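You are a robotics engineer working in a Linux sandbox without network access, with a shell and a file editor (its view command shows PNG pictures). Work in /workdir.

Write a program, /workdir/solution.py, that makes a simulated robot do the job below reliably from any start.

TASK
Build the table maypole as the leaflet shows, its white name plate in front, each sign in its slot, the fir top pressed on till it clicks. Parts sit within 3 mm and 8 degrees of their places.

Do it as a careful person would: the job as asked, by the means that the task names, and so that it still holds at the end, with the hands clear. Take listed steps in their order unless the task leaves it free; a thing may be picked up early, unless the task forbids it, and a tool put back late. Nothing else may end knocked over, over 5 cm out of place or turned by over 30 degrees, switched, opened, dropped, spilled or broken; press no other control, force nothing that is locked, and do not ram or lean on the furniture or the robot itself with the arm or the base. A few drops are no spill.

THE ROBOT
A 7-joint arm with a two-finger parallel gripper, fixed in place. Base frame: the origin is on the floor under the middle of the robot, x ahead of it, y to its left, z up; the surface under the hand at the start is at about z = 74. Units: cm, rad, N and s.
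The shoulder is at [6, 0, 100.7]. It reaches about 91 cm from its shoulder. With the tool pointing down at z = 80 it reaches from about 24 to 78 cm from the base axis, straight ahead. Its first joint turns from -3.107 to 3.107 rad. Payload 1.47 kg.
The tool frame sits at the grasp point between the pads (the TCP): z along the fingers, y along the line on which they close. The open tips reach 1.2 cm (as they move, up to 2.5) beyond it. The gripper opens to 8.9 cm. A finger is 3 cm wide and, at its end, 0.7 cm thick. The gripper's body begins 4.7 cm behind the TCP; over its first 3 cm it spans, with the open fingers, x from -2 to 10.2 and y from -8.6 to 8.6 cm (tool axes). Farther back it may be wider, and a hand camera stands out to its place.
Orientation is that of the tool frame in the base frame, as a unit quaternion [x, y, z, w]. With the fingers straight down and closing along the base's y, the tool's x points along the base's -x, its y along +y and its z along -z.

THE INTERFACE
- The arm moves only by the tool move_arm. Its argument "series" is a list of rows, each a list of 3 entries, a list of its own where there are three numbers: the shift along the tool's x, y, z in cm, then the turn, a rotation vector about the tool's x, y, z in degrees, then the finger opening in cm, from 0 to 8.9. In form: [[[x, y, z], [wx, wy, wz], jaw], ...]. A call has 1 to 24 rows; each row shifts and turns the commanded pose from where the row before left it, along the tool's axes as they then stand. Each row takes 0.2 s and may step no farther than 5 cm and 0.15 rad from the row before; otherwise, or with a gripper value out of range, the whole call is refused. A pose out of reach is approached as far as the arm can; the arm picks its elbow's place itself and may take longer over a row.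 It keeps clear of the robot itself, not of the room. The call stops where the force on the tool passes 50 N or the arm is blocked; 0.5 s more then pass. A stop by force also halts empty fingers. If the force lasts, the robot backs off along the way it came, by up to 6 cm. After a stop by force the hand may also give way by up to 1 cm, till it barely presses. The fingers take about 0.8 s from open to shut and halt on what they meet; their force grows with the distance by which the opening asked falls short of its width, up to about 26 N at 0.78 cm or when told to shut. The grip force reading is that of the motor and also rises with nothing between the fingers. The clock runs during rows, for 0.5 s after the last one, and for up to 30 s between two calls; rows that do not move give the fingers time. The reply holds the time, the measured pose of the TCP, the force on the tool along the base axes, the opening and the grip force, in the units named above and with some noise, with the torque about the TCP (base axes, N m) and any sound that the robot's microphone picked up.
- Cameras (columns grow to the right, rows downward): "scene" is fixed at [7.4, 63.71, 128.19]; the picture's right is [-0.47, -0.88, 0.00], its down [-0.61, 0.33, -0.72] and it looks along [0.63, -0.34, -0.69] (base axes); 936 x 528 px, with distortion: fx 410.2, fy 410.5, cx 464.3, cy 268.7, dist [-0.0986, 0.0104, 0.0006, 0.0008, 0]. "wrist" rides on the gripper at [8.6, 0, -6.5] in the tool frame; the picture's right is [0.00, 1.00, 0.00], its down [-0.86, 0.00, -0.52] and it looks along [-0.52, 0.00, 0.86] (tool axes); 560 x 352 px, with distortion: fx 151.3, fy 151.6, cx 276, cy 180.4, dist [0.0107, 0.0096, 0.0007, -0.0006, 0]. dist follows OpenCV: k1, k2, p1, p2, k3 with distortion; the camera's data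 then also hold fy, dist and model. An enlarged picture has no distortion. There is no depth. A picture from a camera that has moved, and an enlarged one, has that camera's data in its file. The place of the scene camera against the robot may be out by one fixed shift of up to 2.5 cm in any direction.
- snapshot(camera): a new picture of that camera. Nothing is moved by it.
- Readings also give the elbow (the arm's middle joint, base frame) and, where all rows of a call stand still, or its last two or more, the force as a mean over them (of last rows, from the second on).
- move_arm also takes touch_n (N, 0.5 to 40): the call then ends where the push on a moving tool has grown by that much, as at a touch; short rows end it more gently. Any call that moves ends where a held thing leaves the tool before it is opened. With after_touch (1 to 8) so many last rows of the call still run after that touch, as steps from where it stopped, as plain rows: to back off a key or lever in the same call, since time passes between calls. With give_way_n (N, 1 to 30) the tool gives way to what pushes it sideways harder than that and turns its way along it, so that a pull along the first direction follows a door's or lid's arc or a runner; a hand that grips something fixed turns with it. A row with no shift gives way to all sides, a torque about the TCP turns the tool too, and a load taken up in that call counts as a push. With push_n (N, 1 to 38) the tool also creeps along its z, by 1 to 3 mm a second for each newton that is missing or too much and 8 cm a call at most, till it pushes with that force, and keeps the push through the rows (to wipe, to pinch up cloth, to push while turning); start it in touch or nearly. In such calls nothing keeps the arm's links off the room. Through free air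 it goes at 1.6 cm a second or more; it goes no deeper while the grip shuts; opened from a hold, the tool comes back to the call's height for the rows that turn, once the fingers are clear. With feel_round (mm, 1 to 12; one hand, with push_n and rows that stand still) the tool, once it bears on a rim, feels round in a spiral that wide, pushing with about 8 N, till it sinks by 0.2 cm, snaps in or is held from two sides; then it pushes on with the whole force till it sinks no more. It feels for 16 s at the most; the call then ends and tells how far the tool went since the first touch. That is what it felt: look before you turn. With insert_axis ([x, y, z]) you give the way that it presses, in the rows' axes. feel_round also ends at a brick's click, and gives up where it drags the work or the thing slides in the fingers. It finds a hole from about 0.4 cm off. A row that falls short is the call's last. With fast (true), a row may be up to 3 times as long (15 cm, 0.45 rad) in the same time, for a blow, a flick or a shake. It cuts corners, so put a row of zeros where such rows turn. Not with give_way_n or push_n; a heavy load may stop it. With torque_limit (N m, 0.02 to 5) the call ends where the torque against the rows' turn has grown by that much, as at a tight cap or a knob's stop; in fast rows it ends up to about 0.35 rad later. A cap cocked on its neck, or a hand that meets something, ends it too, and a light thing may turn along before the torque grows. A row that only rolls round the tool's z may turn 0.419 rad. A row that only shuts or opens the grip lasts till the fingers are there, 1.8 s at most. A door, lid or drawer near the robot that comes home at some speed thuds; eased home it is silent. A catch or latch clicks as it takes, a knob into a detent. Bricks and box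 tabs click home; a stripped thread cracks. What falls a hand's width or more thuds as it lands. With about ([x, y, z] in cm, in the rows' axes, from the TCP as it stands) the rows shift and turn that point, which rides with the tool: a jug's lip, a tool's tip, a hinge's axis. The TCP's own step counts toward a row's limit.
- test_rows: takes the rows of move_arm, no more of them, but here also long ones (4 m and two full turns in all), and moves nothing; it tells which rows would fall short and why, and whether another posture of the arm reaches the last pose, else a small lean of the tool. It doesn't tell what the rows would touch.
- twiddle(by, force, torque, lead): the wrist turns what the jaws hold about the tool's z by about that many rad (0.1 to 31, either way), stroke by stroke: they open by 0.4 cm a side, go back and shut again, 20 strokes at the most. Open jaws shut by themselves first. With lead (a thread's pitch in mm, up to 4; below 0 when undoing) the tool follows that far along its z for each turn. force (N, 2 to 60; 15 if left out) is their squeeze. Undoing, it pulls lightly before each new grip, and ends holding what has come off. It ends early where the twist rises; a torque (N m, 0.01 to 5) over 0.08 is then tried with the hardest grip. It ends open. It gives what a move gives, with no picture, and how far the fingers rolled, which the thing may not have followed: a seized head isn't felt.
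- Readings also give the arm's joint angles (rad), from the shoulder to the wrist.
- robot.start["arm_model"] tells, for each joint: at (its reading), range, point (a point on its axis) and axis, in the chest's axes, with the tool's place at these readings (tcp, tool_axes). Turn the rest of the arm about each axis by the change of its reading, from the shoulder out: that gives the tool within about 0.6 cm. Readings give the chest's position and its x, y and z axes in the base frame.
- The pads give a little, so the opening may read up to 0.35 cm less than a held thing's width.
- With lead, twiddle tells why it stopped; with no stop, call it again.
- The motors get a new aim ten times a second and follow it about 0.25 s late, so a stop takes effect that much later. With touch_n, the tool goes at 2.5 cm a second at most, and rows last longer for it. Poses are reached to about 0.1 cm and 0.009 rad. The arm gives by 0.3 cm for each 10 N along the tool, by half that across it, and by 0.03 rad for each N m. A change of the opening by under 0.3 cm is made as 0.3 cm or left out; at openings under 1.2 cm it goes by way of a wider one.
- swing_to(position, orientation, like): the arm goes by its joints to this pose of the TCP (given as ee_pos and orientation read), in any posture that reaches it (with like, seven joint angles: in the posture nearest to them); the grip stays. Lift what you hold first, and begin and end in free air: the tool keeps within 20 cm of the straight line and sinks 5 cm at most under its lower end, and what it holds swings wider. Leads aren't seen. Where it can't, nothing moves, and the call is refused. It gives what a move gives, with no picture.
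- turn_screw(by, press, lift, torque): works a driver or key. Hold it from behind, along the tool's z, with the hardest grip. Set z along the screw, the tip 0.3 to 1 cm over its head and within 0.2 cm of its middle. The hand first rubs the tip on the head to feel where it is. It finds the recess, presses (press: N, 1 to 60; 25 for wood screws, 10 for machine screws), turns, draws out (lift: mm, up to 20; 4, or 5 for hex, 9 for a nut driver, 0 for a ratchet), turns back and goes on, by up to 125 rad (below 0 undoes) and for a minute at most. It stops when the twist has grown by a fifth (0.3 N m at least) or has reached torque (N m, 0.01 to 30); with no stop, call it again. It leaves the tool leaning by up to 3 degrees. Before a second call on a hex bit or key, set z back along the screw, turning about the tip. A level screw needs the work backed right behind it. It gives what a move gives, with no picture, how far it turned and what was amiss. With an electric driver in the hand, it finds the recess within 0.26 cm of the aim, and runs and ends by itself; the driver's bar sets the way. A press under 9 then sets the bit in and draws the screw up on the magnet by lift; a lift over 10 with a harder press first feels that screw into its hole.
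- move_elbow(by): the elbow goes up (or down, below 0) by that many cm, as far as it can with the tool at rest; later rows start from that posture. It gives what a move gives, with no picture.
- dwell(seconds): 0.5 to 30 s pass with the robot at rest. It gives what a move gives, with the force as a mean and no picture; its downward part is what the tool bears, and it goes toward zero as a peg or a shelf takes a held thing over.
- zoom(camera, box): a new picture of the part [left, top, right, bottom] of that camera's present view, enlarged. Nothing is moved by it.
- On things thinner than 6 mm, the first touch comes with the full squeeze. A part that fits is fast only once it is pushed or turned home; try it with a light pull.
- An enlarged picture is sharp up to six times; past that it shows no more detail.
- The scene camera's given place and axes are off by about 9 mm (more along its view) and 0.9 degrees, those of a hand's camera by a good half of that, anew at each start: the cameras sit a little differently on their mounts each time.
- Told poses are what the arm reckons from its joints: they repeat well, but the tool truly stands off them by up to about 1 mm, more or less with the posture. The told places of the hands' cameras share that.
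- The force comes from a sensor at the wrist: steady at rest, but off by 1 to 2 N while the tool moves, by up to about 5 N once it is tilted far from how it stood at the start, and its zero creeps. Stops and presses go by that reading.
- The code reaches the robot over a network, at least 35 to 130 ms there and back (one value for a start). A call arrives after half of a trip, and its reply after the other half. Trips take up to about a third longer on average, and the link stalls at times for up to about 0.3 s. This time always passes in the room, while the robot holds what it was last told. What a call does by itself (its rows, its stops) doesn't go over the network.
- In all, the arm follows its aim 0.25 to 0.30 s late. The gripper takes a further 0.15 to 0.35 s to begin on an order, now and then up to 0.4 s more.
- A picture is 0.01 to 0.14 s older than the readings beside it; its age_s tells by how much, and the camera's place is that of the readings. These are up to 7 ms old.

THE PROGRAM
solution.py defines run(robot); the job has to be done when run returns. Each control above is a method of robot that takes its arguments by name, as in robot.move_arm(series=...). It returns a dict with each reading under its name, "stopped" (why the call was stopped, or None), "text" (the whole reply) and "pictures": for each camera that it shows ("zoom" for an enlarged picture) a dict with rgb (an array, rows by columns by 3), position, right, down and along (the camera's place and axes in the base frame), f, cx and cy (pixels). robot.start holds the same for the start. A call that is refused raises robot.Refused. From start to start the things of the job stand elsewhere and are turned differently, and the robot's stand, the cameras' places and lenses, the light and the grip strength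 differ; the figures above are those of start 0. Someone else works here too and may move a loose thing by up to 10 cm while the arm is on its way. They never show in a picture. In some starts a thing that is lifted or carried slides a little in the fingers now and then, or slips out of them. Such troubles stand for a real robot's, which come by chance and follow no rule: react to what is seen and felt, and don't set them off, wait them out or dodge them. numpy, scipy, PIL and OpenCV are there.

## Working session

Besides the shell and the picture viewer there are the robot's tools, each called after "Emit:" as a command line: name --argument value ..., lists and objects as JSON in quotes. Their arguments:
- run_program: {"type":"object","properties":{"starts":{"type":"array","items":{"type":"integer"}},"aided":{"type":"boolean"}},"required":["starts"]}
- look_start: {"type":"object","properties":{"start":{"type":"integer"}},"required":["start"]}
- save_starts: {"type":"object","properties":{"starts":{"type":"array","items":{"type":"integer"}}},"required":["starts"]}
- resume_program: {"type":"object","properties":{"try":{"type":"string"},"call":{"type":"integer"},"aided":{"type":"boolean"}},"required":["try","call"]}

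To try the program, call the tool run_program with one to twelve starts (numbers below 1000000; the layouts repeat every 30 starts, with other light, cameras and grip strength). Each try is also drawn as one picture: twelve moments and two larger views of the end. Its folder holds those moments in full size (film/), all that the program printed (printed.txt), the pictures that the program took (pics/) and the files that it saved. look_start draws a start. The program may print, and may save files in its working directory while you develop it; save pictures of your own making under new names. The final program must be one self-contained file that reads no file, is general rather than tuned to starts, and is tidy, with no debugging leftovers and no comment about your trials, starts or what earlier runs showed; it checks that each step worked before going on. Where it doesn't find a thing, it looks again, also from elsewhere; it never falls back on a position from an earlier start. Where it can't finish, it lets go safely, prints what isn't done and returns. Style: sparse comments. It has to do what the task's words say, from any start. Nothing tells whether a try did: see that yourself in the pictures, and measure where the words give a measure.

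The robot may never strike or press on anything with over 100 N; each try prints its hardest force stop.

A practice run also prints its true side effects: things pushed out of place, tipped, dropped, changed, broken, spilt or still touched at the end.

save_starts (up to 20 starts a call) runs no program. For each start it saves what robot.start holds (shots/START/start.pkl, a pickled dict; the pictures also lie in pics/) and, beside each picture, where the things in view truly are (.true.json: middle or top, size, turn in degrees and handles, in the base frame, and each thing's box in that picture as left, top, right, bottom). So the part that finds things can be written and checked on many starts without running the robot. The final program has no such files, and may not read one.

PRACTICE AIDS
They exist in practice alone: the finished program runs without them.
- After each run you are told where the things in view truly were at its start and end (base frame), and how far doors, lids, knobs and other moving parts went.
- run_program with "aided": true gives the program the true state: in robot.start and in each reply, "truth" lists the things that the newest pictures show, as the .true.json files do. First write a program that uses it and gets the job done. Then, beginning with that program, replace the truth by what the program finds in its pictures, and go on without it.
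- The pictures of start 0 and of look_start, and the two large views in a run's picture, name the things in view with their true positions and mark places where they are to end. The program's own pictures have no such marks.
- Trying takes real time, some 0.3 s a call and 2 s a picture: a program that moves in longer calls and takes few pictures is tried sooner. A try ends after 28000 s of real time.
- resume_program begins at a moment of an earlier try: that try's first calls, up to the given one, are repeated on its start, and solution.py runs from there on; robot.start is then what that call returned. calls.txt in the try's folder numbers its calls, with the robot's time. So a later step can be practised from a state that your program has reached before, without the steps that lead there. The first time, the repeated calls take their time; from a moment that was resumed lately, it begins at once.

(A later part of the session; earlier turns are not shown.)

```bash
cd /workdir && ls runs | tail -8 && cat runs/022_start27/notes.txt | cut -c1-220 | tail -70
```

```text
021_start25
021_start26
021_start28
021_start29
022_start1
022_start11
022_start22
022_start27
[10 12s] leaflet 0.8369531135830296
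[24 33s] calib [0.59 0.1  0.15] [-0.39  0.31 -0.56] [37.46 45.97 73.97] 0.2437462449603878
[24 33s] views [0.85 0.87 0.94 0.92 0.89 0.89 0.94 0.82 0.82]
[49 54s]   candidates sign holder 0.81 [56.3 22.1 74.9]
[49 54s]   candidates red bell sign 1.08 [53.7 20.2 77.1] 0.46 [62.9 18.4 77.1] 0.40 [57.7 14.7 77.1]
[49 54s]   candidates yellow skep sign 1.11 [49.8 25.7 77.2] 0.46 [62.9 18.4 77.1] 0.44 [57.7 14.7 77.1]
[49 54s]   candidates blue stein sign 0.96 [58.9 23.9 77.1] 0.46 [62.9 18.4 77.1] 0.40 [57.7 14.7 77.1]
[49 54s]   candidates green fir sign 1.15 [57.7 14.7 77.1] 0.46 [62.9 18.4 77.1]
[49 54s]   candidates white heart sign 1.11 [62.8 18.6 77.2] 0.63 [54.9 29.4 77.1]
[49 54s]   candidates black flower sign 0.84 [55.  29.4 77.1]
[49 54s]   candidates peg board 0.81 [27.9 64.6 75.1] 0.62 [97.8 17.6 75.1] 0.59 [95.4 15.1 75.1]
[49 54s]   candidates pole tip 0.63 [27.9 64.7 81.3]
[49 54s]   candidates pole section 0.70 [49.8 50.5 78.2] 0.62 [34.2 73.9 78.6]
[49 54s]   candidates pole section 0.62 [34.2 73.9 78.6]
[49 54s]   candidates long cross arm 0.81 [15.5 62.4 74.4] 0.53 [28.8 35.1 74.6] 0.51 [19.9 58.6 74.5]
[49 54s]   candidates short cross arm 0.90 [28.7 35.1 74.5]
[49 54s]   candidates large wreath 0.69 [65.9 35.6 75.4]
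[49 54s]   candidates small wreath 0.75 [46.  13.4 75.5]
[49 54s]   candidates fir top 0.68 [76.8 32.6 75.3]
[49 54s] STEP OUT fir top
[54 89s]   inspect fir top 0.73 [76.73 32.45 75.41] lean 114 yaw -113.1 err [0.03 0.05 0.11] yaw 23.0 tilt 113 0.70 free (0.01 0.01 -0.21|1.0 -0.4 -0.2)
[58 95s]   SHOVE [74.43 26.91 76.78] [1.15 2.77 0.  ] [ 0.15  0.36 -0.92]
[70 108s]   candidates fir top 0.77 [76.8 32.4 75.2] 0.48 [76.7 32.5 76.1] 0.44 [76.4 31.6 76.7]
[75 114s]   inspect fir top 0.76 [76.75 32.46 75.4 ] lean 114 yaw -119.7 err [0.05 0.06 0.1 ] yaw 23.0 tilt 113 0.75 free (-0.01 0.01 -0.13|0.9 -0.4 0.0)
[79 120s]   SHOVE [74.45 26.92 76.78] [1.15 2.77 0.  ] [ 0.15  0.36 -0.92]
[93 137s]   candidates fir top 0.78 [76.5 32.6 75.2] 0.45 [76.1 31.8 76.8]
[98 143s]   inspect fir top 0.78 [76.56 32.59 75.4 ] lean 114 yaw -127.3 err [0.06 0.09 0.1 ] yaw 41.0 tilt 113 0.76 free (-0.00 0.01 -0.06|0.7 -0.4 -0.0)
[102 149s]   SHOVE [74.27 27.05 76.78] [1.15 2.77 0.  ] [ 0.15  0.36 -0.92]
[116 166s]   candidates fir top 0.80 [77.7 34.6 75.2] 0.47 [77.6 34.6 76.1] 0.45 [77.2 33.7 76.9]
[121 174s]   inspect fir top 0.71 [77.62 34.61 75.4 ] lean 114 yaw -108.9 err [0.02 0.11 0.1 ] yaw 26.0 tilt 112 0.66 free (0.01 0.02 -0.26|1.6 -0.8 -0.9)
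[124 180s]   SHOVE [75.32 29.07 76.78] [1.15 2.77 0.  ] [ 0.15  0.36 -0.92]
[138 198s]   candidates fir top 0.75 [78.6 36.6 75.2] 0.45 [78.1 35.7 77. ] 0.45 [78.6 36.6 76.2]
[143 204s]   inspect fir top 0.72 [78.56 36.63 75.4 ] lean 114 yaw -109.4 err [-0.04  0.03  0.1 ] yaw 26.0 tilt 112 0.65 free (0.00 0.02 -0.26|1.7 -0.9 -1.1)
[148 212s]   SHOVE [75.96 30.36 76.6 ] [1.15 2.77 0.  ] [ 0.27  0.66 -0.7 ]
[162 227s]   candidates fir top 0.80 [78.6 36.6 75.2] 0.47 [78.5 36.6 76.2] 0.44 [78.2 35.8 76.8]
[167 233s]   inspect fir top 0.81 [78.57 36.6  75.41] lean 114 yaw -114.2 err [-0.03  0.    0.11] yaw 26.0 tilt 112 0.76 free (0.01 0.01 -0.18|1.4 -0.7 0.4)
[171 242s]   SHOVE [75.97 30.33 76.6 ] [1.15 2.77 0.  ] [ 0.27  0.66 -0.7 ]
[185 257s]   candidates fir top 0.72 [78.6 36.6 75.2] 0.45 [78.6 36.6 76.2] 0.44 [78.1 35.7 76.8]
[189 264s]   inspect fir top 0.69 [78.52 36.61 75.4 ] lean 114 yaw -103.9 err [-0.08  0.01  0.1 ] yaw 26.0 tilt 112 0.63 free (0.02 0.01 -0.23|1.6 -0.8 -0.3)
[193 271s]   SHOVE [75.92 30.33 76.6 ] [1.15 2.77 0.  ] [ 0.27  0.66 -0.7 ]
[207 288s]   candidates fir top 0.77 [78.6 36.6 75.2] 0.45 [78.1 35.8 76.9]
[212 295s]   inspect fir top 0.71 [78.58 36.64 75.4 ] lean 114 yaw -103.2 err [-0.02  0.04  0.1 ] yaw 26.0 tilt 112 0.65 free (0.01 0.03 -0.26|1.7 -0.9 -1.1)
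[216 303s]   SHOVE [75.98 30.36 76.6 ] [1.15 2.77 0.  ] [ 0.27  0.66 -0.7 ]
[230 319s]   candidates fir top 0.77 [78.6 36.6 75.2] 0.45 [78.1 35.7 76.8] 0.44 [78.6 36.6 76.1]
[235 327s]   inspect fir top 0.73 [78.59 36.62 75.41] lean 114 yaw -113.9 err [-0.01  0.02  0.11] yaw 26.0 tilt 112 0.67 free (0.02 0.02 -0.23|1.7 -0.9 -1.0)
[239 336s]   SHOVE [75.99 30.34 76.6 ] [1.15 2.77 0.  ] [ 0.27  0.66 -0.7 ]
[253 351s]   candidates fir top 0.78 [78.6 36.6 75.2] 0.45 [78.1 35.7 76.8]
[257 357s]   inspect fir top 0.73 [78.55 36.59 75.4 ] lean 114 yaw -110.9 err [-0.05 -0.01  0.1 ] yaw 26.0 tilt 112 0.66 free (0.01 0.02 -0.21|1.5 -0.8 -0.9)
[261 366s]   SHOVE [75.95 30.31 76.6 ] [1.15 2.77 0.  ] [ 0.27  0.66 -0.7 ]
[275 381s]   candidates fir top 0.76 [78.6 36.6 75.2] 0.46 [78.6 36.6 76.2] 0.45 [78.1 35.7 76.8]
[280 387s]   inspect fir top 0.75 [78.58 36.61 75.4 ] lean 114 yaw -107.9 err [-0.02  0.01  0.1 ] yaw 26.0 tilt 112 0.71 free (0.01 0.01 -0.28|1.6 -0.9 -0.3)
[284 395s]   SHOVE [75.98 30.33 76.6 ] [1.15 2.77 0.  ] [ 0.27  0.66 -0.7 ]
[298 411s]   candidates fir top 0.74 [78.6 36.6 75.3] 0.46 [78.4 36.7 76. ] 0.44 [78.1 35.7 76.9]
[303 417s]   inspect fir top 0.71 [78.54 36.63 75.4 ] lean 114 yaw -110.6 err [-0.06  0.03  0.1 ] yaw 26.0 tilt 112 0.65 free (0.02 0.02 -0.27|1.7 -0.9 -0.6)
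[307 424s]   SHOVE [75.95 30.35 76.6 ] [1.15 2.77 0.  ] [ 0.27  0.66 -0.7 ]
[319 438s]   candidates fir top 0.78 [78.6 36.6 75.2] 0.48 [78.5 36.7 76.1] 0.44 [78.1 35.7 76.8]
[323 444s]   inspect fir top 0.72 [78.54 36.59 75.4 ] lean 114 yaw -108.2 err [-0.06 -0.01  0.1 ] yaw 26.0 tilt 112 0.65 free (0.00 0.02 -0.29|1.7 -0.9 -1.1)
[327 451s]   SHOVE [75.94 30.32 76.6 ] [1.15 2.77 0.  ] [ 0.27  0.66 -0.7 ]
[339 465s]   candidates fir top 0.79 [78.6 36.6 75.2] 0.45 [78.1 35.8 76.8]
[343 470s]   inspect fir top 0.71 [78.54 36.59 75.4 ] lean 114 yaw -108.7 err [-0.06 -0.01  0.1 ] yaw 26.0 tilt 112 0.67 free (0.02 0.02 -0.25|1.5 -0.8 -0.3)
[347 477s]   SHOVE [75.94 30.31 76.6 ] [1.15 2.77 0.  ] [ 0.27  0.66 -0.7 ]
[359 491s]   candidates fir top 0.78 [78.6 36.6 75.2] 0.44 [78.2 35.8 76.8]
[363 497s]   inspect fir top 0.71 [78.52 36.58 75.4 ] lean 114 yaw -104.3 err [-0.08 -0.02  0.1 ] yaw 26.0 tilt 112 0.65 free (0.02 0.01 -0.21|1.5 -0.8 -0.4)
[367 504s]   SHOVE [75.92 30.31 76.6 ] [1.15 2.77 0.  ] [ 0.27  0.66 -0.7 ]
[379 517s]   candidates fir top 0.80 [78.6 36.6 75.3] 0.48 [78.5 36.6 76.2] 0.46 [78.1 35.8 76.9]
[384 524s]   inspect fir top 0.71 [78.56 36.6  75.4 ] lean 114 yaw -104.7 err [-0.04  0.    0.1 ] yaw 26.0 tilt 112 0.65 free (0.02 0.02 -0.20|1.8 -0.9 -1.2)
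[388 531s]   SHOVE [75.96 30.33 76.6 ] [1.15 2.77 0.  ] [ 0.27  0.66 -0.7 ]
[392 539s] >> Stopped: all tries with the fir top have failed.
[392 539s] >> Not in place: pole section, long cross arm, yellow skep sign, white heart sign, blue stein sign, green fir sign, pole section, short cross arm, red bell sign, black flower sign, pole tip, large wreath, smal
[393 544s] cpu 143
```

```bash
cd /workdir && for s in 1 11 22; do echo == $s; grep -E "INJECT|>>|STEP [a-z]|SHOVE|RELAY|ASIDE" runs/022_start$s/notes.txt | cut -c1-170 | awk '{k=$0; sub(/^\[[^]]*\] /,"",k); if (k==p) {n++} else {if (n) print "   (x" n+1 ")"; n=0; print}; p=k}'; done
```

```text
== 1
[50 60s] STEP pole section
[90 152s] STEP long cross arm
[130 216s] STEP yellow skep sign
[160 254s] INJECT drop from [34.9 16.2 84. ] [([38.0, 18.0, 74.3], 90)]
[160 254s] >> Trying again: dropped
[175 269s]   RELAY [-5.29 54.51 74.27] 1.5707963267948573
[217 340s] >> Trying again: the arm was stopped on its way
[235 364s]   SHOVE [31.73 45.87 76.66] [9. 0. 0.] [-0.72  0.   -0.7 ]
[254 400s]   SHOVE [31.72 45.87 76.66] [9. 0. 0.] [-0.72  0.   -0.7 ]
[272 433s]   SHOVE [31.72 45.86 76.66] [9. 0. 0.] [-0.72  0.   -0.7 ]
[291 468s]   SHOVE [31.72 45.87 76.66] [9. 0. 0.] [-0.72  0.   -0.7 ]
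   (x2)
[328 538s]   SHOVE [31.74 45.86 76.66] [9. 0. 0.] [-0.72  0.   -0.7 ]
[346 570s]   SHOVE [31.71 45.84 76.66] [9. 0. 0.] [-0.72  0.   -0.7 ]
[365 605s]   SHOVE [31.71 45.85 76.66] [9. 0. 0.] [-0.72  0.   -0.7 ]
[383 640s]   SHOVE [31.67 45.85 76.66] [9. 0. 0.] [-0.72  0.   -0.7 ]
[402 674s]   SHOVE [31.74 45.86 76.66] [9. 0. 0.] [-0.72  0.   -0.7 ]
[420 708s]   SHOVE [31.72 45.85 76.66] [9. 0. 0.] [-0.72  0.   -0.7 ]
[439 744s]   SHOVE [31.73 45.86 76.66] [9. 0. 0.] [-0.72  0.   -0.7 ]
[441 752s] >> Stopped with sign all tries with the yellow skep sign have failed
[441 752s] STEP white heart sign
[465 794s] INJECT drop from [51.8 16.1 91.7] [([52.6, 17.9, 75.6], 67)]
[465 794s] >> Trying again: dropped
[508 856s] >> Trying again: the white heart sign slid in the fingers
[535 888s] STEP blue stein sign
[553 917s] INJECT drop from [50.1 14.  85.5] [([46.8, 6.9, 75.9], 90)]
[553 917s] >> Trying again: dropped
[568 930s]   RELAY [-1.65 57.22 74.27] 1.570796326795433
[639 1042s] STEP green fir sign
[671 1084s] INJECT drop from [46.2  6.5 86.6] [([42.2, 11.5, 78.0], 164)]
[671 1084s] >> Trying again: dropped
[687 1105s]   SHOVE [44.65  9.01 78.2 ] [-7.07  7.07  0.  ] [ 0.  0. -1.]
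[710 1161s]   SHOVE [36.38 14.27 76.83] [1.53 3.7  0.  ] [ 0.36 -0.15 -0.92]
[733 1214s]   SHOVE [44.02 20.09 76.6 ] [-4.  0.  0.] [ 0.  0. -1.]
[755 1271s]   SHOVE [36.96 15.63 76.6 ] [0. 3. 0.] [ 0.  0. -1.]
[778 1326s]   SHOVE [40.41 21.8  76.6 ] [-3.  0.  0.] [-0.  0. -1.]
[798 1378s]   SHOVE [31.61 21.79 76.6 ] [3. 0. 0.] [ 0. -0. -1.]
[821 1431s]   SHOVE [41.28 21.8  76.6 ] [-3.  0.  0.] [-0.  0. -1.]
[843 1485s]   SHOVE [39.42 21.68 76.6 ] [-3.  0.  0.] [-0.  0. -1.]
[863 1538s]   SHOVE [30.72 21.71 76.6 ] [3. 0. 0.] [ 0. -0. -1.]
[886 1591s]   SHOVE [40.51 21.72 76.6 ] [-3.  0.  0.] [-0.  0. -1.]
[908 1645s]   SHOVE [31.81 21.72 76.6 ] [3. 0. 0.] [ 0. -0. -1.]
[931 1697s]   SHOVE [41.36 21.76 76.6 ] [-3.  0.  0.] [-0.  0. -1.]
[953 1752s]   SHOVE [39.41 21.68 76.6 ] [-3.  0.  0.] [-0.  0. -1.]
[973 1803s]   SHOVE [30.63 21.68 76.6 ] [3. 0. 0.] [ 0. -0. -1.]
[997 1857s]   SHOVE [40.25 21.64 76.6 ] [-3.  0.  0.] [-0.  0. -1.]
[1001 1867s] >> Stopped with sign all tries with the green fir sign have failed
[1001 1867s] STEP pole section
[1030 1904s] INJECT drop from [17.4 43.9 84.3] [([33.9, 35.4, 80.6], 0), ([17.7, 38.0, 75.1], 90)]
[1030 1904s] >> Trying again: dropped
[1045 1924s]   RELAY [ 9.92 42.35 73.99] 0.0
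[1057 1942s] >> Trying again: the pole section is no longer where it was
[1079 1972s]   RELAY [11.6  46.25 75.1 ] 1.570796326797925
[1165 2096s] STEP short cross arm
[1175 2110s] >> Trying again: the short cross arm is no longer where it was
[1227 2183s] STEP red bell sign
[1252 2219s] INJECT drop from [37.6 18.1 85.2] [([38.5, 11.7, 75.9], 90)]
[1252 2219s] >> Trying again: dropped
[1293 2270s]   RELAY [13.73 50.   74.28] 1.5707963267930616
[1311 2294s] >> Trying again: the fingers missed the red bell sign
[1331 2318s]   RELAY [10.05 51.58 74.28] 1.5707963267948966
[1404 2425s] STEP black flower sign
[1434 2465s] INJECT drop from [45.5 24.1 91.1] [([42.3, 17.5, 75.1], 82)]
[1434 2465s] >> Trying again: dropped
[1448 2484s]   RELAY [13.57 50.46 74.28] 1.5707963267948966
[1518 2591s] STEP pole tip
[1539 2625s] INJECT drop from [29.6 57.6 93.9] [([40.5, 52.2, 75.1], 91)]
[1539 2625s] >> Trying again: dropped
[1652 2794s] STEP large wreath
[1677 2832s] INJECT drop from [43.6 28.7 96. ] [([41.1, 28.3, 75.5], 176)]
[1677 2832s] >> Trying again: dropped
[1694 2856s] >> Trying again: no clear way for the arm
[1726 2916s] >> Trying again: there is no place to put the large wreath down
   (x13)
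[1865 3141s] >> Stopped: all tries with the large wreath have failed.
[1865 3141s] >> Not in place: yellow skep sign, green fir sign, large wreath, small wreath, fir top.
[1866 3144s] >> The hand is not clear: there is no place to put the large wreath down.
== 11
[50 56s] STEP pole section
[92 150s] STEP long cross arm
[109 177s] INJECT drop from [11.5 52.8 80.2] [([11.2, 51.8, 74.6], 0)]
[109 177s] >> Trying again: dropped
[163 271s] STEP yellow skep sign
[189 310s] INJECT drop from [50.  16.2 91.3] [([41.6, 20.5, 74.3], 90)]
[189 310s] >> Trying again: dropped
[205 330s]   RELAY [18.21 45.82 74.26] 1.5707963267978529
[283 441s] STEP white heart sign
[313 481s] INJECT drop from [61.5 14.5 83.2] [([64.7, 14.2, 74.3], 90)]
[313 481s] >> Trying again: dropped
[332 508s]   SHOVE [67.07 11.73 76.78] [-7.07  7.07  0.  ] [ 0.28 -0.28 -0.92]
[351 542s]   RELAY [14.5  47.37 74.26] 1.5707963267952623
[429 656s] STEP blue stein sign
[457 695s] INJECT drop from [50.4 11.8 83.6] [([51.4, 12.8, 75.9], 90)]
[457 695s] >> Trying again: dropped
[500 744s]   SHOVE [54.77 10.37 78.38] [-9.24  3.83  0.  ] [ 0.15  0.36 -0.92]
[543 799s]   SHOVE [47.76 13.29 78.38] [ 2.77 -1.15  0.  ] [ 0.15  0.36 -0.92]
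[617 890s]   SHOVE [48.05 14.19 78.38] [ 2.77 -1.15  0.  ] [ 0.15  0.36 -0.92]
[638 933s]   SHOVE [49.6  12.49 78.38] [ 2.77 -1.15  0.  ] [ 0.15  0.36 -0.92]
[712 1030s]   SHOVE [56.04 14.75 78.38] [-1.15 -2.77  0.  ] [ 0.15  0.36 -0.92]
[778 1100s] >> Stopped with sign the blue stein sign is nowhere to be seen
[778 1100s] STEP green fir sign
[801 1130s] INJECT drop from [57.4  4.6 87.8] [([57.1, -0.5, 74.3], 90)]
[801 1130s] >> Trying again: dropped
[816 1144s] >> Trying again: the hand cannot get at the green fir sign
   (x15)
[886 1515s] >> Stopped with sign all tries with the green fir sign have failed
[886 1515s] STEP pole section
[916 1579s] INJECT drop from [27.9 43.5 82.4] [([25.4, 40.1, 75.1], 90), ([41.0, 35.4, 80.6], 0)]
[916 1579s] >> Trying again: dropped
[989 1684s] STEP short cross arm
[1000 1701s] >> Trying again: the short cross arm is no longer where it was
[1018 1728s]   RELAY [18.34 46.53 73.96] 1.4901161193847656e-08
[1079 1829s] STEP red bell sign
[1100 1861s] INJECT drop from [63.1 20.3 89.1] [([53.1, 19.2, 75.7], 90)]
[1100 1861s] >> Trying again: dropped
[1114 1879s]   RELAY [14.76 53.52 74.88] 1.5708184017813625
[1191 2000s] STEP black flower sign
[1215 2032s] INJECT drop from [49.6 22.9 87.4] [([44.1, 9.6, 75.1], 84)]
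[1215 2032s] >> Trying again: dropped
[1230 2051s]   RELAY [19.73 44.47 74.26] 1.5707963267948966
[1297 2152s] STEP pole tip
[1404 2305s] STEP large wreath
[1425 2337s] INJECT drop from [53.  27.3 88.4] [([47.6, 24.9, 75.4], 0)]
[1425 2337s] >> Trying again: dropped
[1563 2533s] STEP small wreath
[1590 2567s] INJECT drop from [63.2 25.  85.9] [([63.9, 25.0, 75.4], 0)]
[1590 2567s] >> Trying again: dropped
[1641 2638s] STEP fir top
[1661 2674s] INJECT drop from [70.4  7.3 86.7] [([68.3, -1.2, 75.3], 113)]
[1661 2674s] >> Trying again: dropped
[1773 2840s] >> Not in place: blue stein sign, green fir sign.
== 22
[63 103s]   RELAY [36.88 33.9  74.03] 0.0
[91 144s] STEP pole section
[97 154s]   RELAY [28.33 45.17 74.03] 0.0
[121 187s] INJECT drop from [32.9 66.3 87.7] [([36.9, 34.0, 78.2], 0), ([11.1, 65.4, 75.1], 90)]
[121 187s] >> Trying again: dropped
[140 208s]   SHOVE [ 8.07 64.06 77.8 ] [5.54 2.3  0.  ] [ 0. -0. -1.]
[158 231s]   RELAY [31.06 41.91 75.13] 1.5707963267887068
[225 327s] >> Trying again: the pole section slid in the fingers
[264 374s] STEP long cross arm
[304 432s] STEP yellow skep sign
[328 463s] INJECT drop from [55.3 25.  87. ] [([65.8, 25.6, 74.3], 90)]
[328 463s] >> Trying again: dropped
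[343 480s]   RELAY [27.9  47.58 74.4 ] 1.570796326787732
[408 582s] STEP white heart sign
[426 612s] INJECT drop from [68.6 30.1 91.1] [([65.9, 30.5, 74.3], 90)]
[426 612s] >> Trying again: dropped
[445 655s]   SHOVE [64.45 26.83 76.6 ] [1.53 3.7  0.  ] [ 0.  0. -1.]
[467 709s]   SHOVE [65.71 29.48 76.6 ] [1.15 2.77 0.  ] [ 0. -0. -1.]
[488 757s]   SHOVE [67.14 39.18 76.84] [ 0. -3.  0.] [ 0.39 -0.   -0.92]
[514 812s]   SHOVE [66.89 29.81 76.6 ] [1.15 2.77 0.  ] [ 0. -0. -1.]
[535 862s]   SHOVE [66.14 32.54 76.6 ] [2.12 2.12 0.  ] [ 0. -0. -1.]
[556 906s]   SHOVE [68.6  33.15 76.84] [1.15 2.77 0.  ] [ 0.15  0.36 -0.92]
[577 950s]   SHOVE [68.94 34.16 76.84] [1.15 2.77 0.  ] [ 0.15  0.36 -0.92]
[596 992s]   SHOVE [68.93 34.17 76.84] [1.15 2.77 0.  ] [ 0.15  0.36 -0.92]
[617 1038s]   SHOVE [69.28 34.99 76.84] [1.15 2.77 0.  ] [ 0.15  0.36 -0.92]
[638 1080s]   SHOVE [69.64 35.8  76.84] [1.15 2.77 0.  ] [ 0.15  0.36 -0.92]
[660 1125s]   SHOVE [74.46 37.06 76.84] [-2.12  2.12  0.  ] [ 0.28  0.28 -0.92]
[681 1169s]   SHOVE [70.3  45.96 76.84] [ 0. -3.  0.] [ 0.39 -0.   -0.92]
[702 1216s]   SHOVE [69.8  36.02 76.84] [1.15 2.77 0.  ] [ 0.15  0.36 -0.92]
[723 1260s]   SHOVE [69.88 36.3  76.84] [1.15 2.77 0.  ] [ 0.15  0.36 -0.92]
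[744 1307s]   SHOVE [74.34 37.39 76.84] [-2.12  2.12  0.  ] [ 0.28  0.28 -0.92]
[748 1318s] >> Stopped with sign all tries with the white heart sign have failed
[748 1318s] STEP blue stein sign
[777 1355s] INJECT drop from [57.  35.9 88.7] [([52.2, 32.2, 74.3], 90)]
[777 1355s] >> Trying again: dropped
[793 1388s]   SHOVE [47.12 34.29 76.84] [ 2.77 -1.15  0.  ] [ 0.36 -0.15 -0.92]
[812 1433s]   SHOVE [48.18 33.03 76.84] [ 2.77 -1.15  0.  ] [ 0.15  0.36 -0.92]
[829 1466s]   SHOVE [48.16 33.01 76.84] [ 2.77 -1.15  0.  ] [ 0.15  0.36 -0.92]
[848 1508s]   SHOVE [49.3  33.79 76.6 ] [ 2.77 -1.15  0.  ] [-0. -0. -1.]
[868 1547s]   SHOVE [57.31 26.83 76.6 ] [-1.15  2.77  0.  ] [ 0. -0. -1.]
[890 1598s]   SHOVE [54.79 28.89 76.84] [0. 3. 0.] [-0.   -0.39 -0.92]
[912 1648s]   SHOVE [54.95 38.55 76.84] [ 0. -3.  0.] [ 0.    0.39 -0.92]
[933 1696s]   SHOVE [54.91 36.47 76.84] [ 0. -3.  0.] [ 0.    0.39 -0.92]
[953 1740s]   SHOVE [56.65 27.17 76.6 ] [-1.15  2.77  0.  ] [ 0. -0. -1.]
[975 1781s]   SHOVE [52.95 36.15 76.84] [ 1.15 -2.77  0.  ] [-0.15  0.36 -0.92]
[997 1822s]   SHOVE [52.92 36.22 76.84] [ 1.15 -2.77  0.  ] [-0.15  0.36 -0.92]
[1019 1866s]   SHOVE [57.13 26.53 76.6 ] [-1.15  2.77  0.  ] [ 0. -0. -1.]
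[1041 1916s]   SHOVE [55.   28.73 76.84] [0. 3. 0.] [-0.   -0.39 -0.92]
[1063 1972s]   SHOVE [53.45 39.3  76.6 ] [ 1.15 -2.77  0.  ] [-0. -0. -1.]
[1085 2024s]   SHOVE [60.53 32.71 76.6 ] [-3.  0.  0.] [-0.  0. -1.]
[1089 2036s] >> Stopped with sign all tries with the blue stein sign have failed
[1089 2036s] STEP green fir sign
[1109 2065s] INJECT drop from [54.4 19.9 88. ] [([50.3, 19.9, 77.1], 90)]
[1109 2065s] >> Trying again: dropped
[1134 2099s]   SHOVE [38.15 45.22 79.66] [-6.47 -2.68  0.  ] [ 0.66  0.27 -0.7 ]
[1195 2178s]   RELAY [27.88 48.62 75.71] 1.5729151374900456
[1239 2279s]   SHOVE [20.69 48.9  76.6 ] [3. 0. 0.] [ 0. -0. -1.]
[1260 2332s]   SHOVE [28.97 45.67 76.6 ] [-1.15  2.77  0.  ] [ 0.  0. -1.]
[1280 2379s]   SHOVE [26.57 47.41 76.6 ] [0. 3. 0.] [ 0. -0. -1.]
[1301 2423s]   SHOVE [27.77 50.61 76.6 ] [-1.15  2.77  0.  ] [ 0.  0. -1.]
[1323 2467s]   SHOVE [23.8  52.42 76.6 ] [1.15 2.77 0.  ] [ 0. -0. -1.]
[1343 2508s]   SHOVE [24.65 54.94 76.6 ] [1.15 2.77 0.  ] [ 0. -0. -1.]
[1363 2550s]   SHOVE [24.29 57.77 76.6 ] [2.12 2.12 0.  ] [ 0. -0. -1.]
[1384 2593s]   SHOVE [25.97 59.6  76.6 ] [2.12 2.12 0.  ] [ 0. -0. -1.]
[1407 2639s]   SHOVE [33.57 62.47 76.84] [-2.77  1.15  0.  ] [ 0.36 -0.15 -0.92]
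[1429 2694s]   SHOVE [28.19 60.76 76.6 ] [0. 3. 0.] [ 0.  0. -1.]
[1452 2744s]   SHOVE [29.62 62.32 76.6 ] [-1.15  2.77  0.  ] [ 0.  0. -1.]
[1474 2794s]   SHOVE [30.59 65.07 76.6 ] [-2.12  2.12  0.  ] [ 0.  0. -1.]
[1496 2847s]   SHOVE [28.13 66.35 76.84] [-2.12  2.12  0.  ] [ 0.28  0.28 -0.92]
[1500 2856s] >> Stopped with sign all tries with the green fir sign have failed
[1500 2856s] STEP pole section
[1554 2937s] STEP short cross arm
[1604 3001s] STEP red bell sign
[1630 3035s] INJECT drop from [47.3 34.2 91.3] [([53.6, 32.1, 74.9], 90)]
[1630 3035s] >> Trying again: dropped
[1645 3050s]   RELAY [19.43 56.6  74.41] 1.5707963267929659
[1715 3159s] STEP black flower sign
[1744 3192s] INJECT drop from [55.7 31.  84. ] [([57.7, 26.4, 74.3], 90)]
[1744 3192s] >> Trying again: dropped
[1768 3235s]   SHOVE [60.76 23.31 76.6 ] [-2.83  2.83  0.  ] [ 0. -0. -1.]
[1789 3280s]   SHOVE [58.79 25.27 76.6 ] [-2.12  2.12  0.  ] [ 0. -0. -1.]
[1814 3334s]   SHOVE [57.35 26.33 76.6 ] [-2.12  2.12  0.  ] [ 0. -0. -1.]
[1845 3374s] >> Trying again: the hand cannot get at the black flower sign
   (x4)
[1884 3487s]   SHOVE [56.12 27.36 76.6 ] [-2.12  2.12  0.  ] [ 0.  0. -1.]
[1913 3531s]   SHOVE [47.09 33.91 76.6 ] [ 4.62 -1.91  0.  ] [-0. -0. -1.]
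[1935 3576s]   SHOVE [56.07 27.32 76.84] [-1.15  2.77  0.  ] [ 0.15 -0.36 -0.92]
[1967 3643s]   SHOVE [50.73 32.83 76.84] [3. 0. 0.] [-0.39  0.   -0.92]
[2001 3706s]   SHOVE [60.62 32.34 76.6 ] [-3.  0.  0.] [-0.  0. -1.]
[2031 3768s]   SHOVE [52.09 31.45 76.84] [2.77 1.15 0.  ] [-0.36 -0.15 -0.92]
[2055 3819s]   SHOVE [52.18 31.45 76.84] [2.77 1.15 0.  ] [-0.36 -0.15 -0.92]
[2082 3876s]   SHOVE [59.79 32.74 76.6 ] [-3.  0.  0.] [-0.  0. -1.]
[2086 3887s] >> Stopped with sign all tries with the black flower sign have failed
[2086 3887s] STEP pole tip
[2116 3928s] INJECT drop from [35.3 71.6 91.8] [([41.5, 82.1, 75.1], 90)]
[2116 3928s] >> Trying again: dropped
[2134 3950s]   SHOVE [34.52 75.05 78.26] [2.12 2.12 0.  ] [ 0.51  0.51 -0.7 ]
[2155 3980s]   SHOVE [34.35 75.16 78.26] [2.12 2.12 0.  ] [ 0.51  0.51 -0.7 ]
[2176 4010s]   SHOVE [34.35 75.14 78.26] [2.12 2.12 0.  ] [ 0.51  0.51 -0.7 ]
[2197 4041s]   SHOVE [34.34 75.16 78.26] [2.12 2.12 0.  ] [ 0.51  0.51 -0.7 ]
[2218 4072s]   SHOVE [34.4  75.21 78.26] [2.12 2.12 0.  ] [ 0.51  0.51 -0.7 ]
[2239 4102s]   SHOVE [34.32 75.14 78.26] [2.12 2.12 0.  ] [ 0.51  0.51 -0.7 ]
[2260 4132s]   SHOVE [34.38 75.19 78.26] [2.12 2.12 0.  ] [ 0.51  0.51 -0.7 ]
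[2281 4161s]   SHOVE [34.39 75.2  78.26] [2.12 2.12 0.  ] [ 0.51  0.51 -0.7 ]
[2302 4192s]   SHOVE [34.34 75.15 78.26] [2.12 2.12 0.  ] [ 0.51  0.51 -0.7 ]
[2323 4223s]   SHOVE [34.36 75.18 78.26] [2.12 2.12 0.  ] [ 0.51  0.51 -0.7 ]
[2344 4252s]   SHOVE [34.34 75.17 78.26] [2.12 2.12 0.  ] [ 0.51  0.51 -0.7 ]
[2365 4283s]   SHOVE [34.35 75.15 78.26] [2.12 2.12 0.  ] [ 0.51  0.51 -0.7 ]
[2386 4314s]   SHOVE [34.33 75.16 78.26] [2.12 2.12 0.  ] [ 0.51  0.51 -0.7 ]
[2407 4345s]   SHOVE [34.34 75.17 78.32] [2.12 2.12 0.  ] [ 0.51  0.51 -0.7 ]
[2428 4373s]   SHOVE [34.29 75.17 78.26] [2.12 2.12 0.  ] [ 0.51  0.51 -0.7 ]
[2432 4383s] >> Stopped: all tries with the pole tip have failed.
[2432 4383s] >> Not in place: white heart sign, blue stein sign, green fir sign, black flower sign, pole tip, large wreath, small wreath, fir top.
```

View /workdir/runs/022_start1/film.png

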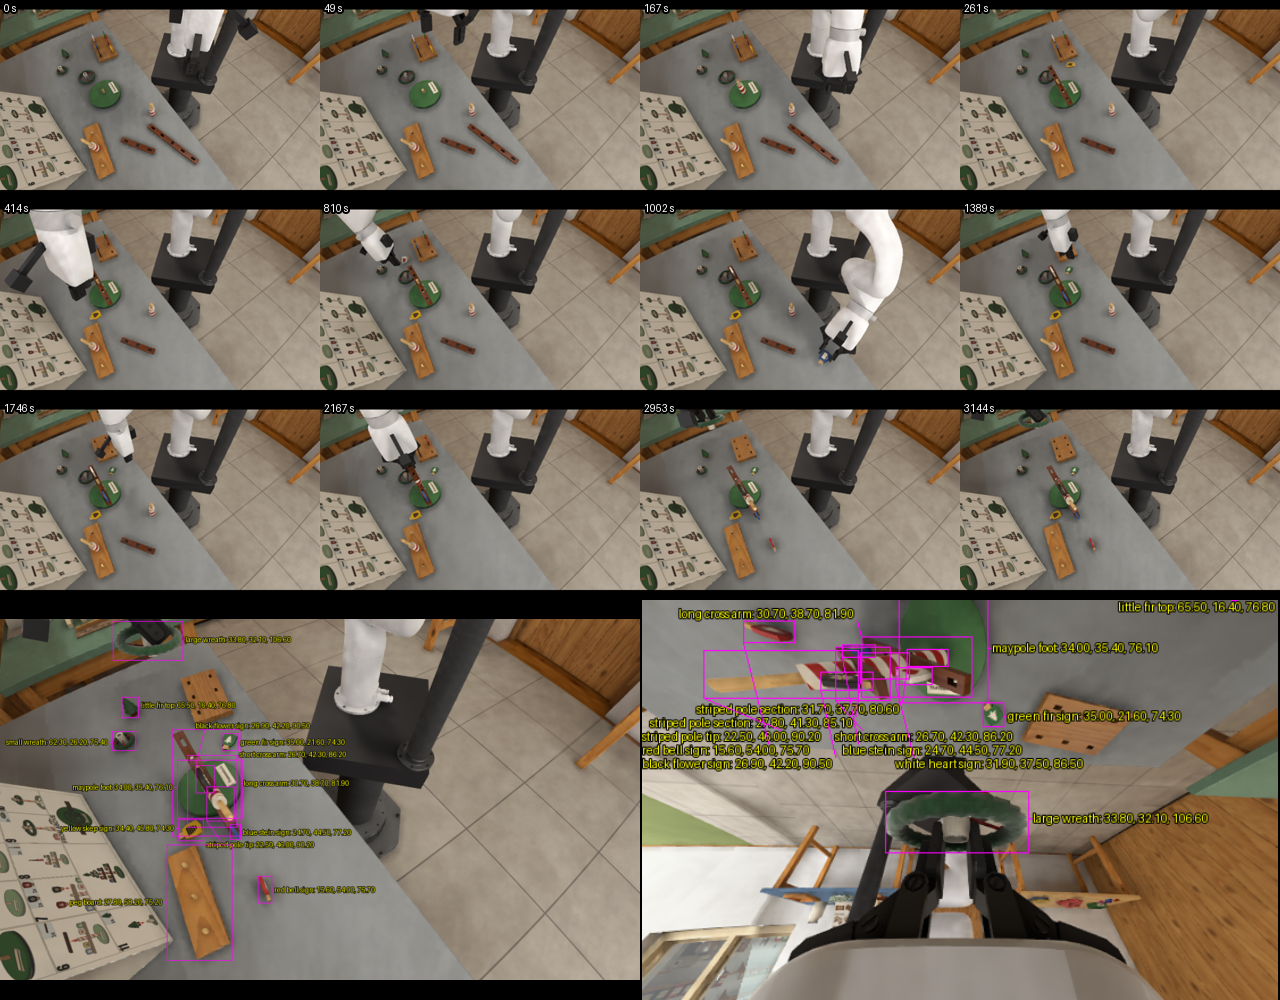

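```bash
cd /workdir && cat dev/lib.py dev/plan_all.py dev/show.sh dev/calls.py; dev/show.sh 022_start1 175 240 | cut -c1-220; echo; dev/show.sh 022_start1 1677 1730 | cut -c1-220
```

```text
import glob as _g
for _f in sorted(_g.glob('src/*.py')): exec(compile(open(_f).read(),_f,'exec'))
exec(open('dev/util.py').read())
def note(*a): print(*a)
exec(open('dev/lib.py').read())
LAY=pickle.load(open('dev/layouts.pkl','rb'))
KINDS=[x for x in list(globals().values()) if isinstance(x,Kind)]
def kind_of(t): return next(K for K in KINDS if K.name in t['name'])
def tpose(t):
    K=kind_of(t); T=turn(z=np.radians(t['yaw']))
    return pose(t['centre'])@T@pose(-K.shape.middle)
if __name__=='__main__':
  for s in map(int,sys.argv[1:]) if sys.argv[1:] else sorted(LAY):
    ch=Chain(pickle.load(open(f'shots/{s}/start.pkl','rb')))
    th=[[kind_of(t),tpose(t),t] for t in LAY[s]]
    built=[next(x for x in th if x[0] is FOOT)]; out=[]
    for st in STEPS:
        c=[x for x in th if x[0] is st.kind and not any(x is b for b in built)]
        if not c: out.append('?'); built.append([st.kind,built[st.on][1]@st.seat]); continue
        x=max(c,key=lambda x:np.linalg.norm(x[1][:3,3]-ch.shoulder)+30*(x[1][2,3]>74.7))
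        room=Room(ch,74,[(y[0].shape,y[1]) for y in th if y is not x]); goal=built[st.on][1]@st.seat
        if x[2]['tilt']>10: out.append('ly')
        else:
            g=direct_grip(room,room,st,x[1],goal,3)
            out.append('%.1f'%g.cost if g else 'NONE(%d picks)'%len(list(picks(room,st.kind,x[1],False))))
        x[1]=goal; built.append(x)
    print(s,*out,flush=True)
#!/bin/bash
# show.sh RUN from to [grep -v pattern]
awk -v a=$2 -v b=$3 '{n=substr($1,2)+0; if(n>=a&&n<=b)print}' runs/$1/notes.txt | grep -Ev "${4:-XXXX}" | sed -E 's/ +/ /g; s/ [0-9]+s\]/]/; s/\[ /[/g; s/ \]/]/g; s/([^0-9])0\.([0-9])/\1.\2/g' | cut -c1-190
exec(open('dev/lib.py').read())
R=Run(sys.argv[1]); pat=sys.argv[4] if len(sys.argv)>4 else 'XX'
np.set_printoptions(precision=2)
for k in range(int(sys.argv[2]),int(sys.argv[3])+1):
    n,kw,o,st=R.log[k]
    if n!='zoom': print(k,n[:5],len(kw.get('series',[])),kw.get('touch_n',''),o.get('ee_pos'),'w',o.get('grip_width'),'F',o.get('force'),(o.get('stopped') or '')[:18], 'z',Rotation.from_quat(o['orientation']).as_matrix()[:,2], 'q',np.array(o['joint angles']), *[(t['centre'],t['yaw'],t['tilt']) for t in (o.get('truth') or []) if pat in t['name']])
[175] inspect yellow skep sign .78 [38.01 18.03 74.31] lean 90 yaw 102.4 err [.01 .03 .01] yaw -77.0 tilt 90 .78 free (-.00 -.00 .04|-1.0 -.4 .1)
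[175] RELAY [-5.29 54.51 74.27] 1.5707963267948573
[179] take yellow skep sign .82 [38.01 18.03 74.31] lean 90 yaw 102.4 err [.01 .03 .01] yaw -77.0 tilt 90 (.05 -.03 .00|.0 -.0 .5)
[185] take yellow skep sign .57 [38.06 18. 74.31] lean 90 yaw 102.9 err [.06 -0. .01] yaw -77.0 tilt 90 (.01 -.00 -.00|.0 .0 -.0)
[189] in hand yellow skep sign .60 [38.11 18.04 82.32] lean 90 yaw 102.8 err [.01 .04 .12] yaw -77.0 tilt 90 [.6 .56 .51] (-.00 .09 -.08|-.0 -.0 .0)
[203] inspect yellow skep sign .75 [-2.88 55.04 74.31] lean 90 yaw 101.9 err [.02 .04 .01] yaw -78.0 tilt 90 .75 free (.00 .00 .02|-1.0 -.2 .1)
[203] grip 2.75 3.4 5.8 tilt -45 yaw 90.0
[208] take yellow skep sign .87 [-2.88 55.04 74.31] lean 90 yaw 101.9 err [.02 .04 .01] yaw -78.0 tilt 90 (.03 .05 .00|.0 -.0 .5)
[210] take yellow skep sign .84 [-2.85 55.1 74.32] lean 90 yaw 102.3 err [.05 .1 .02] yaw -78.0 tilt 90 (.01 .00 -.00|-.0 .0 -.0)
[216] in hand yellow skep sign .76 [-2.92 55.08 77.13] lean 90 yaw 103.0 err [.08 .08 .03] yaw -77.0 tilt 90 [.76 .72 .72] (.06 .08 .03|.4 .0 -.4)
[217] !! move_arm stopped in row 23: the held thing left the tool; the commanded pose is now the measured one thud [16.83, 50.57, 99.64] .88
[217] >> Trying again: the arm was stopped on its way
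[228] candidates yellow skep sign .71 [34.4 45.9 74.4] .47 [33.4 45.7 76.3] .45 [34.5 45.1 74.5]
[232] inspect yellow skep sign .83 [34.41 45.87 74.31] lean 90 yaw -44.7 err [.01 .07 .01] yaw -45.0 tilt 90 .83 free (-.00 .00 .06|-.0 -.2 -.0)
[235] SHOVE [31.73 45.87 76.66] [9. 0. 0.] [-.72 0. -.7]

[1677] INJECT drop from [43.6 28.7 96.] [([41.1, 28.3, 75.5], 176)]
[1677] >> Trying again: dropped
[1688] candidates large wreath .60 [41.2 28.3 75.4]
[1693] inspect large wreath .52 [41.12 28.28 75.5] lean 4 yaw 56.2 err [.02 -.02 -0.] yaw -124.0 tilt 176 .44 free (.00 .00 .00|.0 .0 .0)
[1693] grip 2.76 1.8 4.2 tilt -37 yaw 252.8
[1694] >> Trying again: no clear way for the arm
[1699] inspect large wreath .52 [41.12 28.29 75.51] lean 5 yaw 56.7 err [.02 -.01 .01] yaw -124.0 tilt 176 .46 free (.00 -.00 .00|.0 .0 .0)
[1699] grip 2.79 1.8 4.2 tilt -38 yaw 252.3
[1704] take large wreath .43 [41.12 28.29 75.51] lean 5 yaw 56.7 err [.02 -.01 .01] yaw -124.0 tilt 176 (.05 -.02 .00|.0 -.0 .4)
[1708] take large wreath .29 [41.17 28.26 75.51] lean 5 yaw 57.2 err [.07 -.04 .01] yaw -124.0 tilt 176 (-.00 -.00 .00|.0 -.0 -.0)
[1715] in hand large wreath .37 [40.29 29.38 93.47] lean 18 yaw 56.2 err [-.81 .98 -.03] yaw -117.0 tilt 176 SLID [.31 .2 .23] (-1.24 .00 1.40|.0 23.1 -.0)
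[1722] mate (.06 -.15 .00|-.0 .0 -.0) .15 [0. 4. -0.] [0. -3. -0.]
[1726] NOT THERE pole tip .22 [33.98 35.44 96.08] lean 0 yaw 52.2 err [11.48 -10.56 5.88] yaw 47.0 tilt 55
[1726] >> Trying again: there is no place to put the large wreath down
[1728] in hand large wreath .42 [35.35 25.47 99.76] lean 86 yaw -151.3 err [.15 -.43 -1.24] yaw 38.0 tilt 117 [.42 .38 .37] (-.01 .00 .01|.0 -.0 .0)
```

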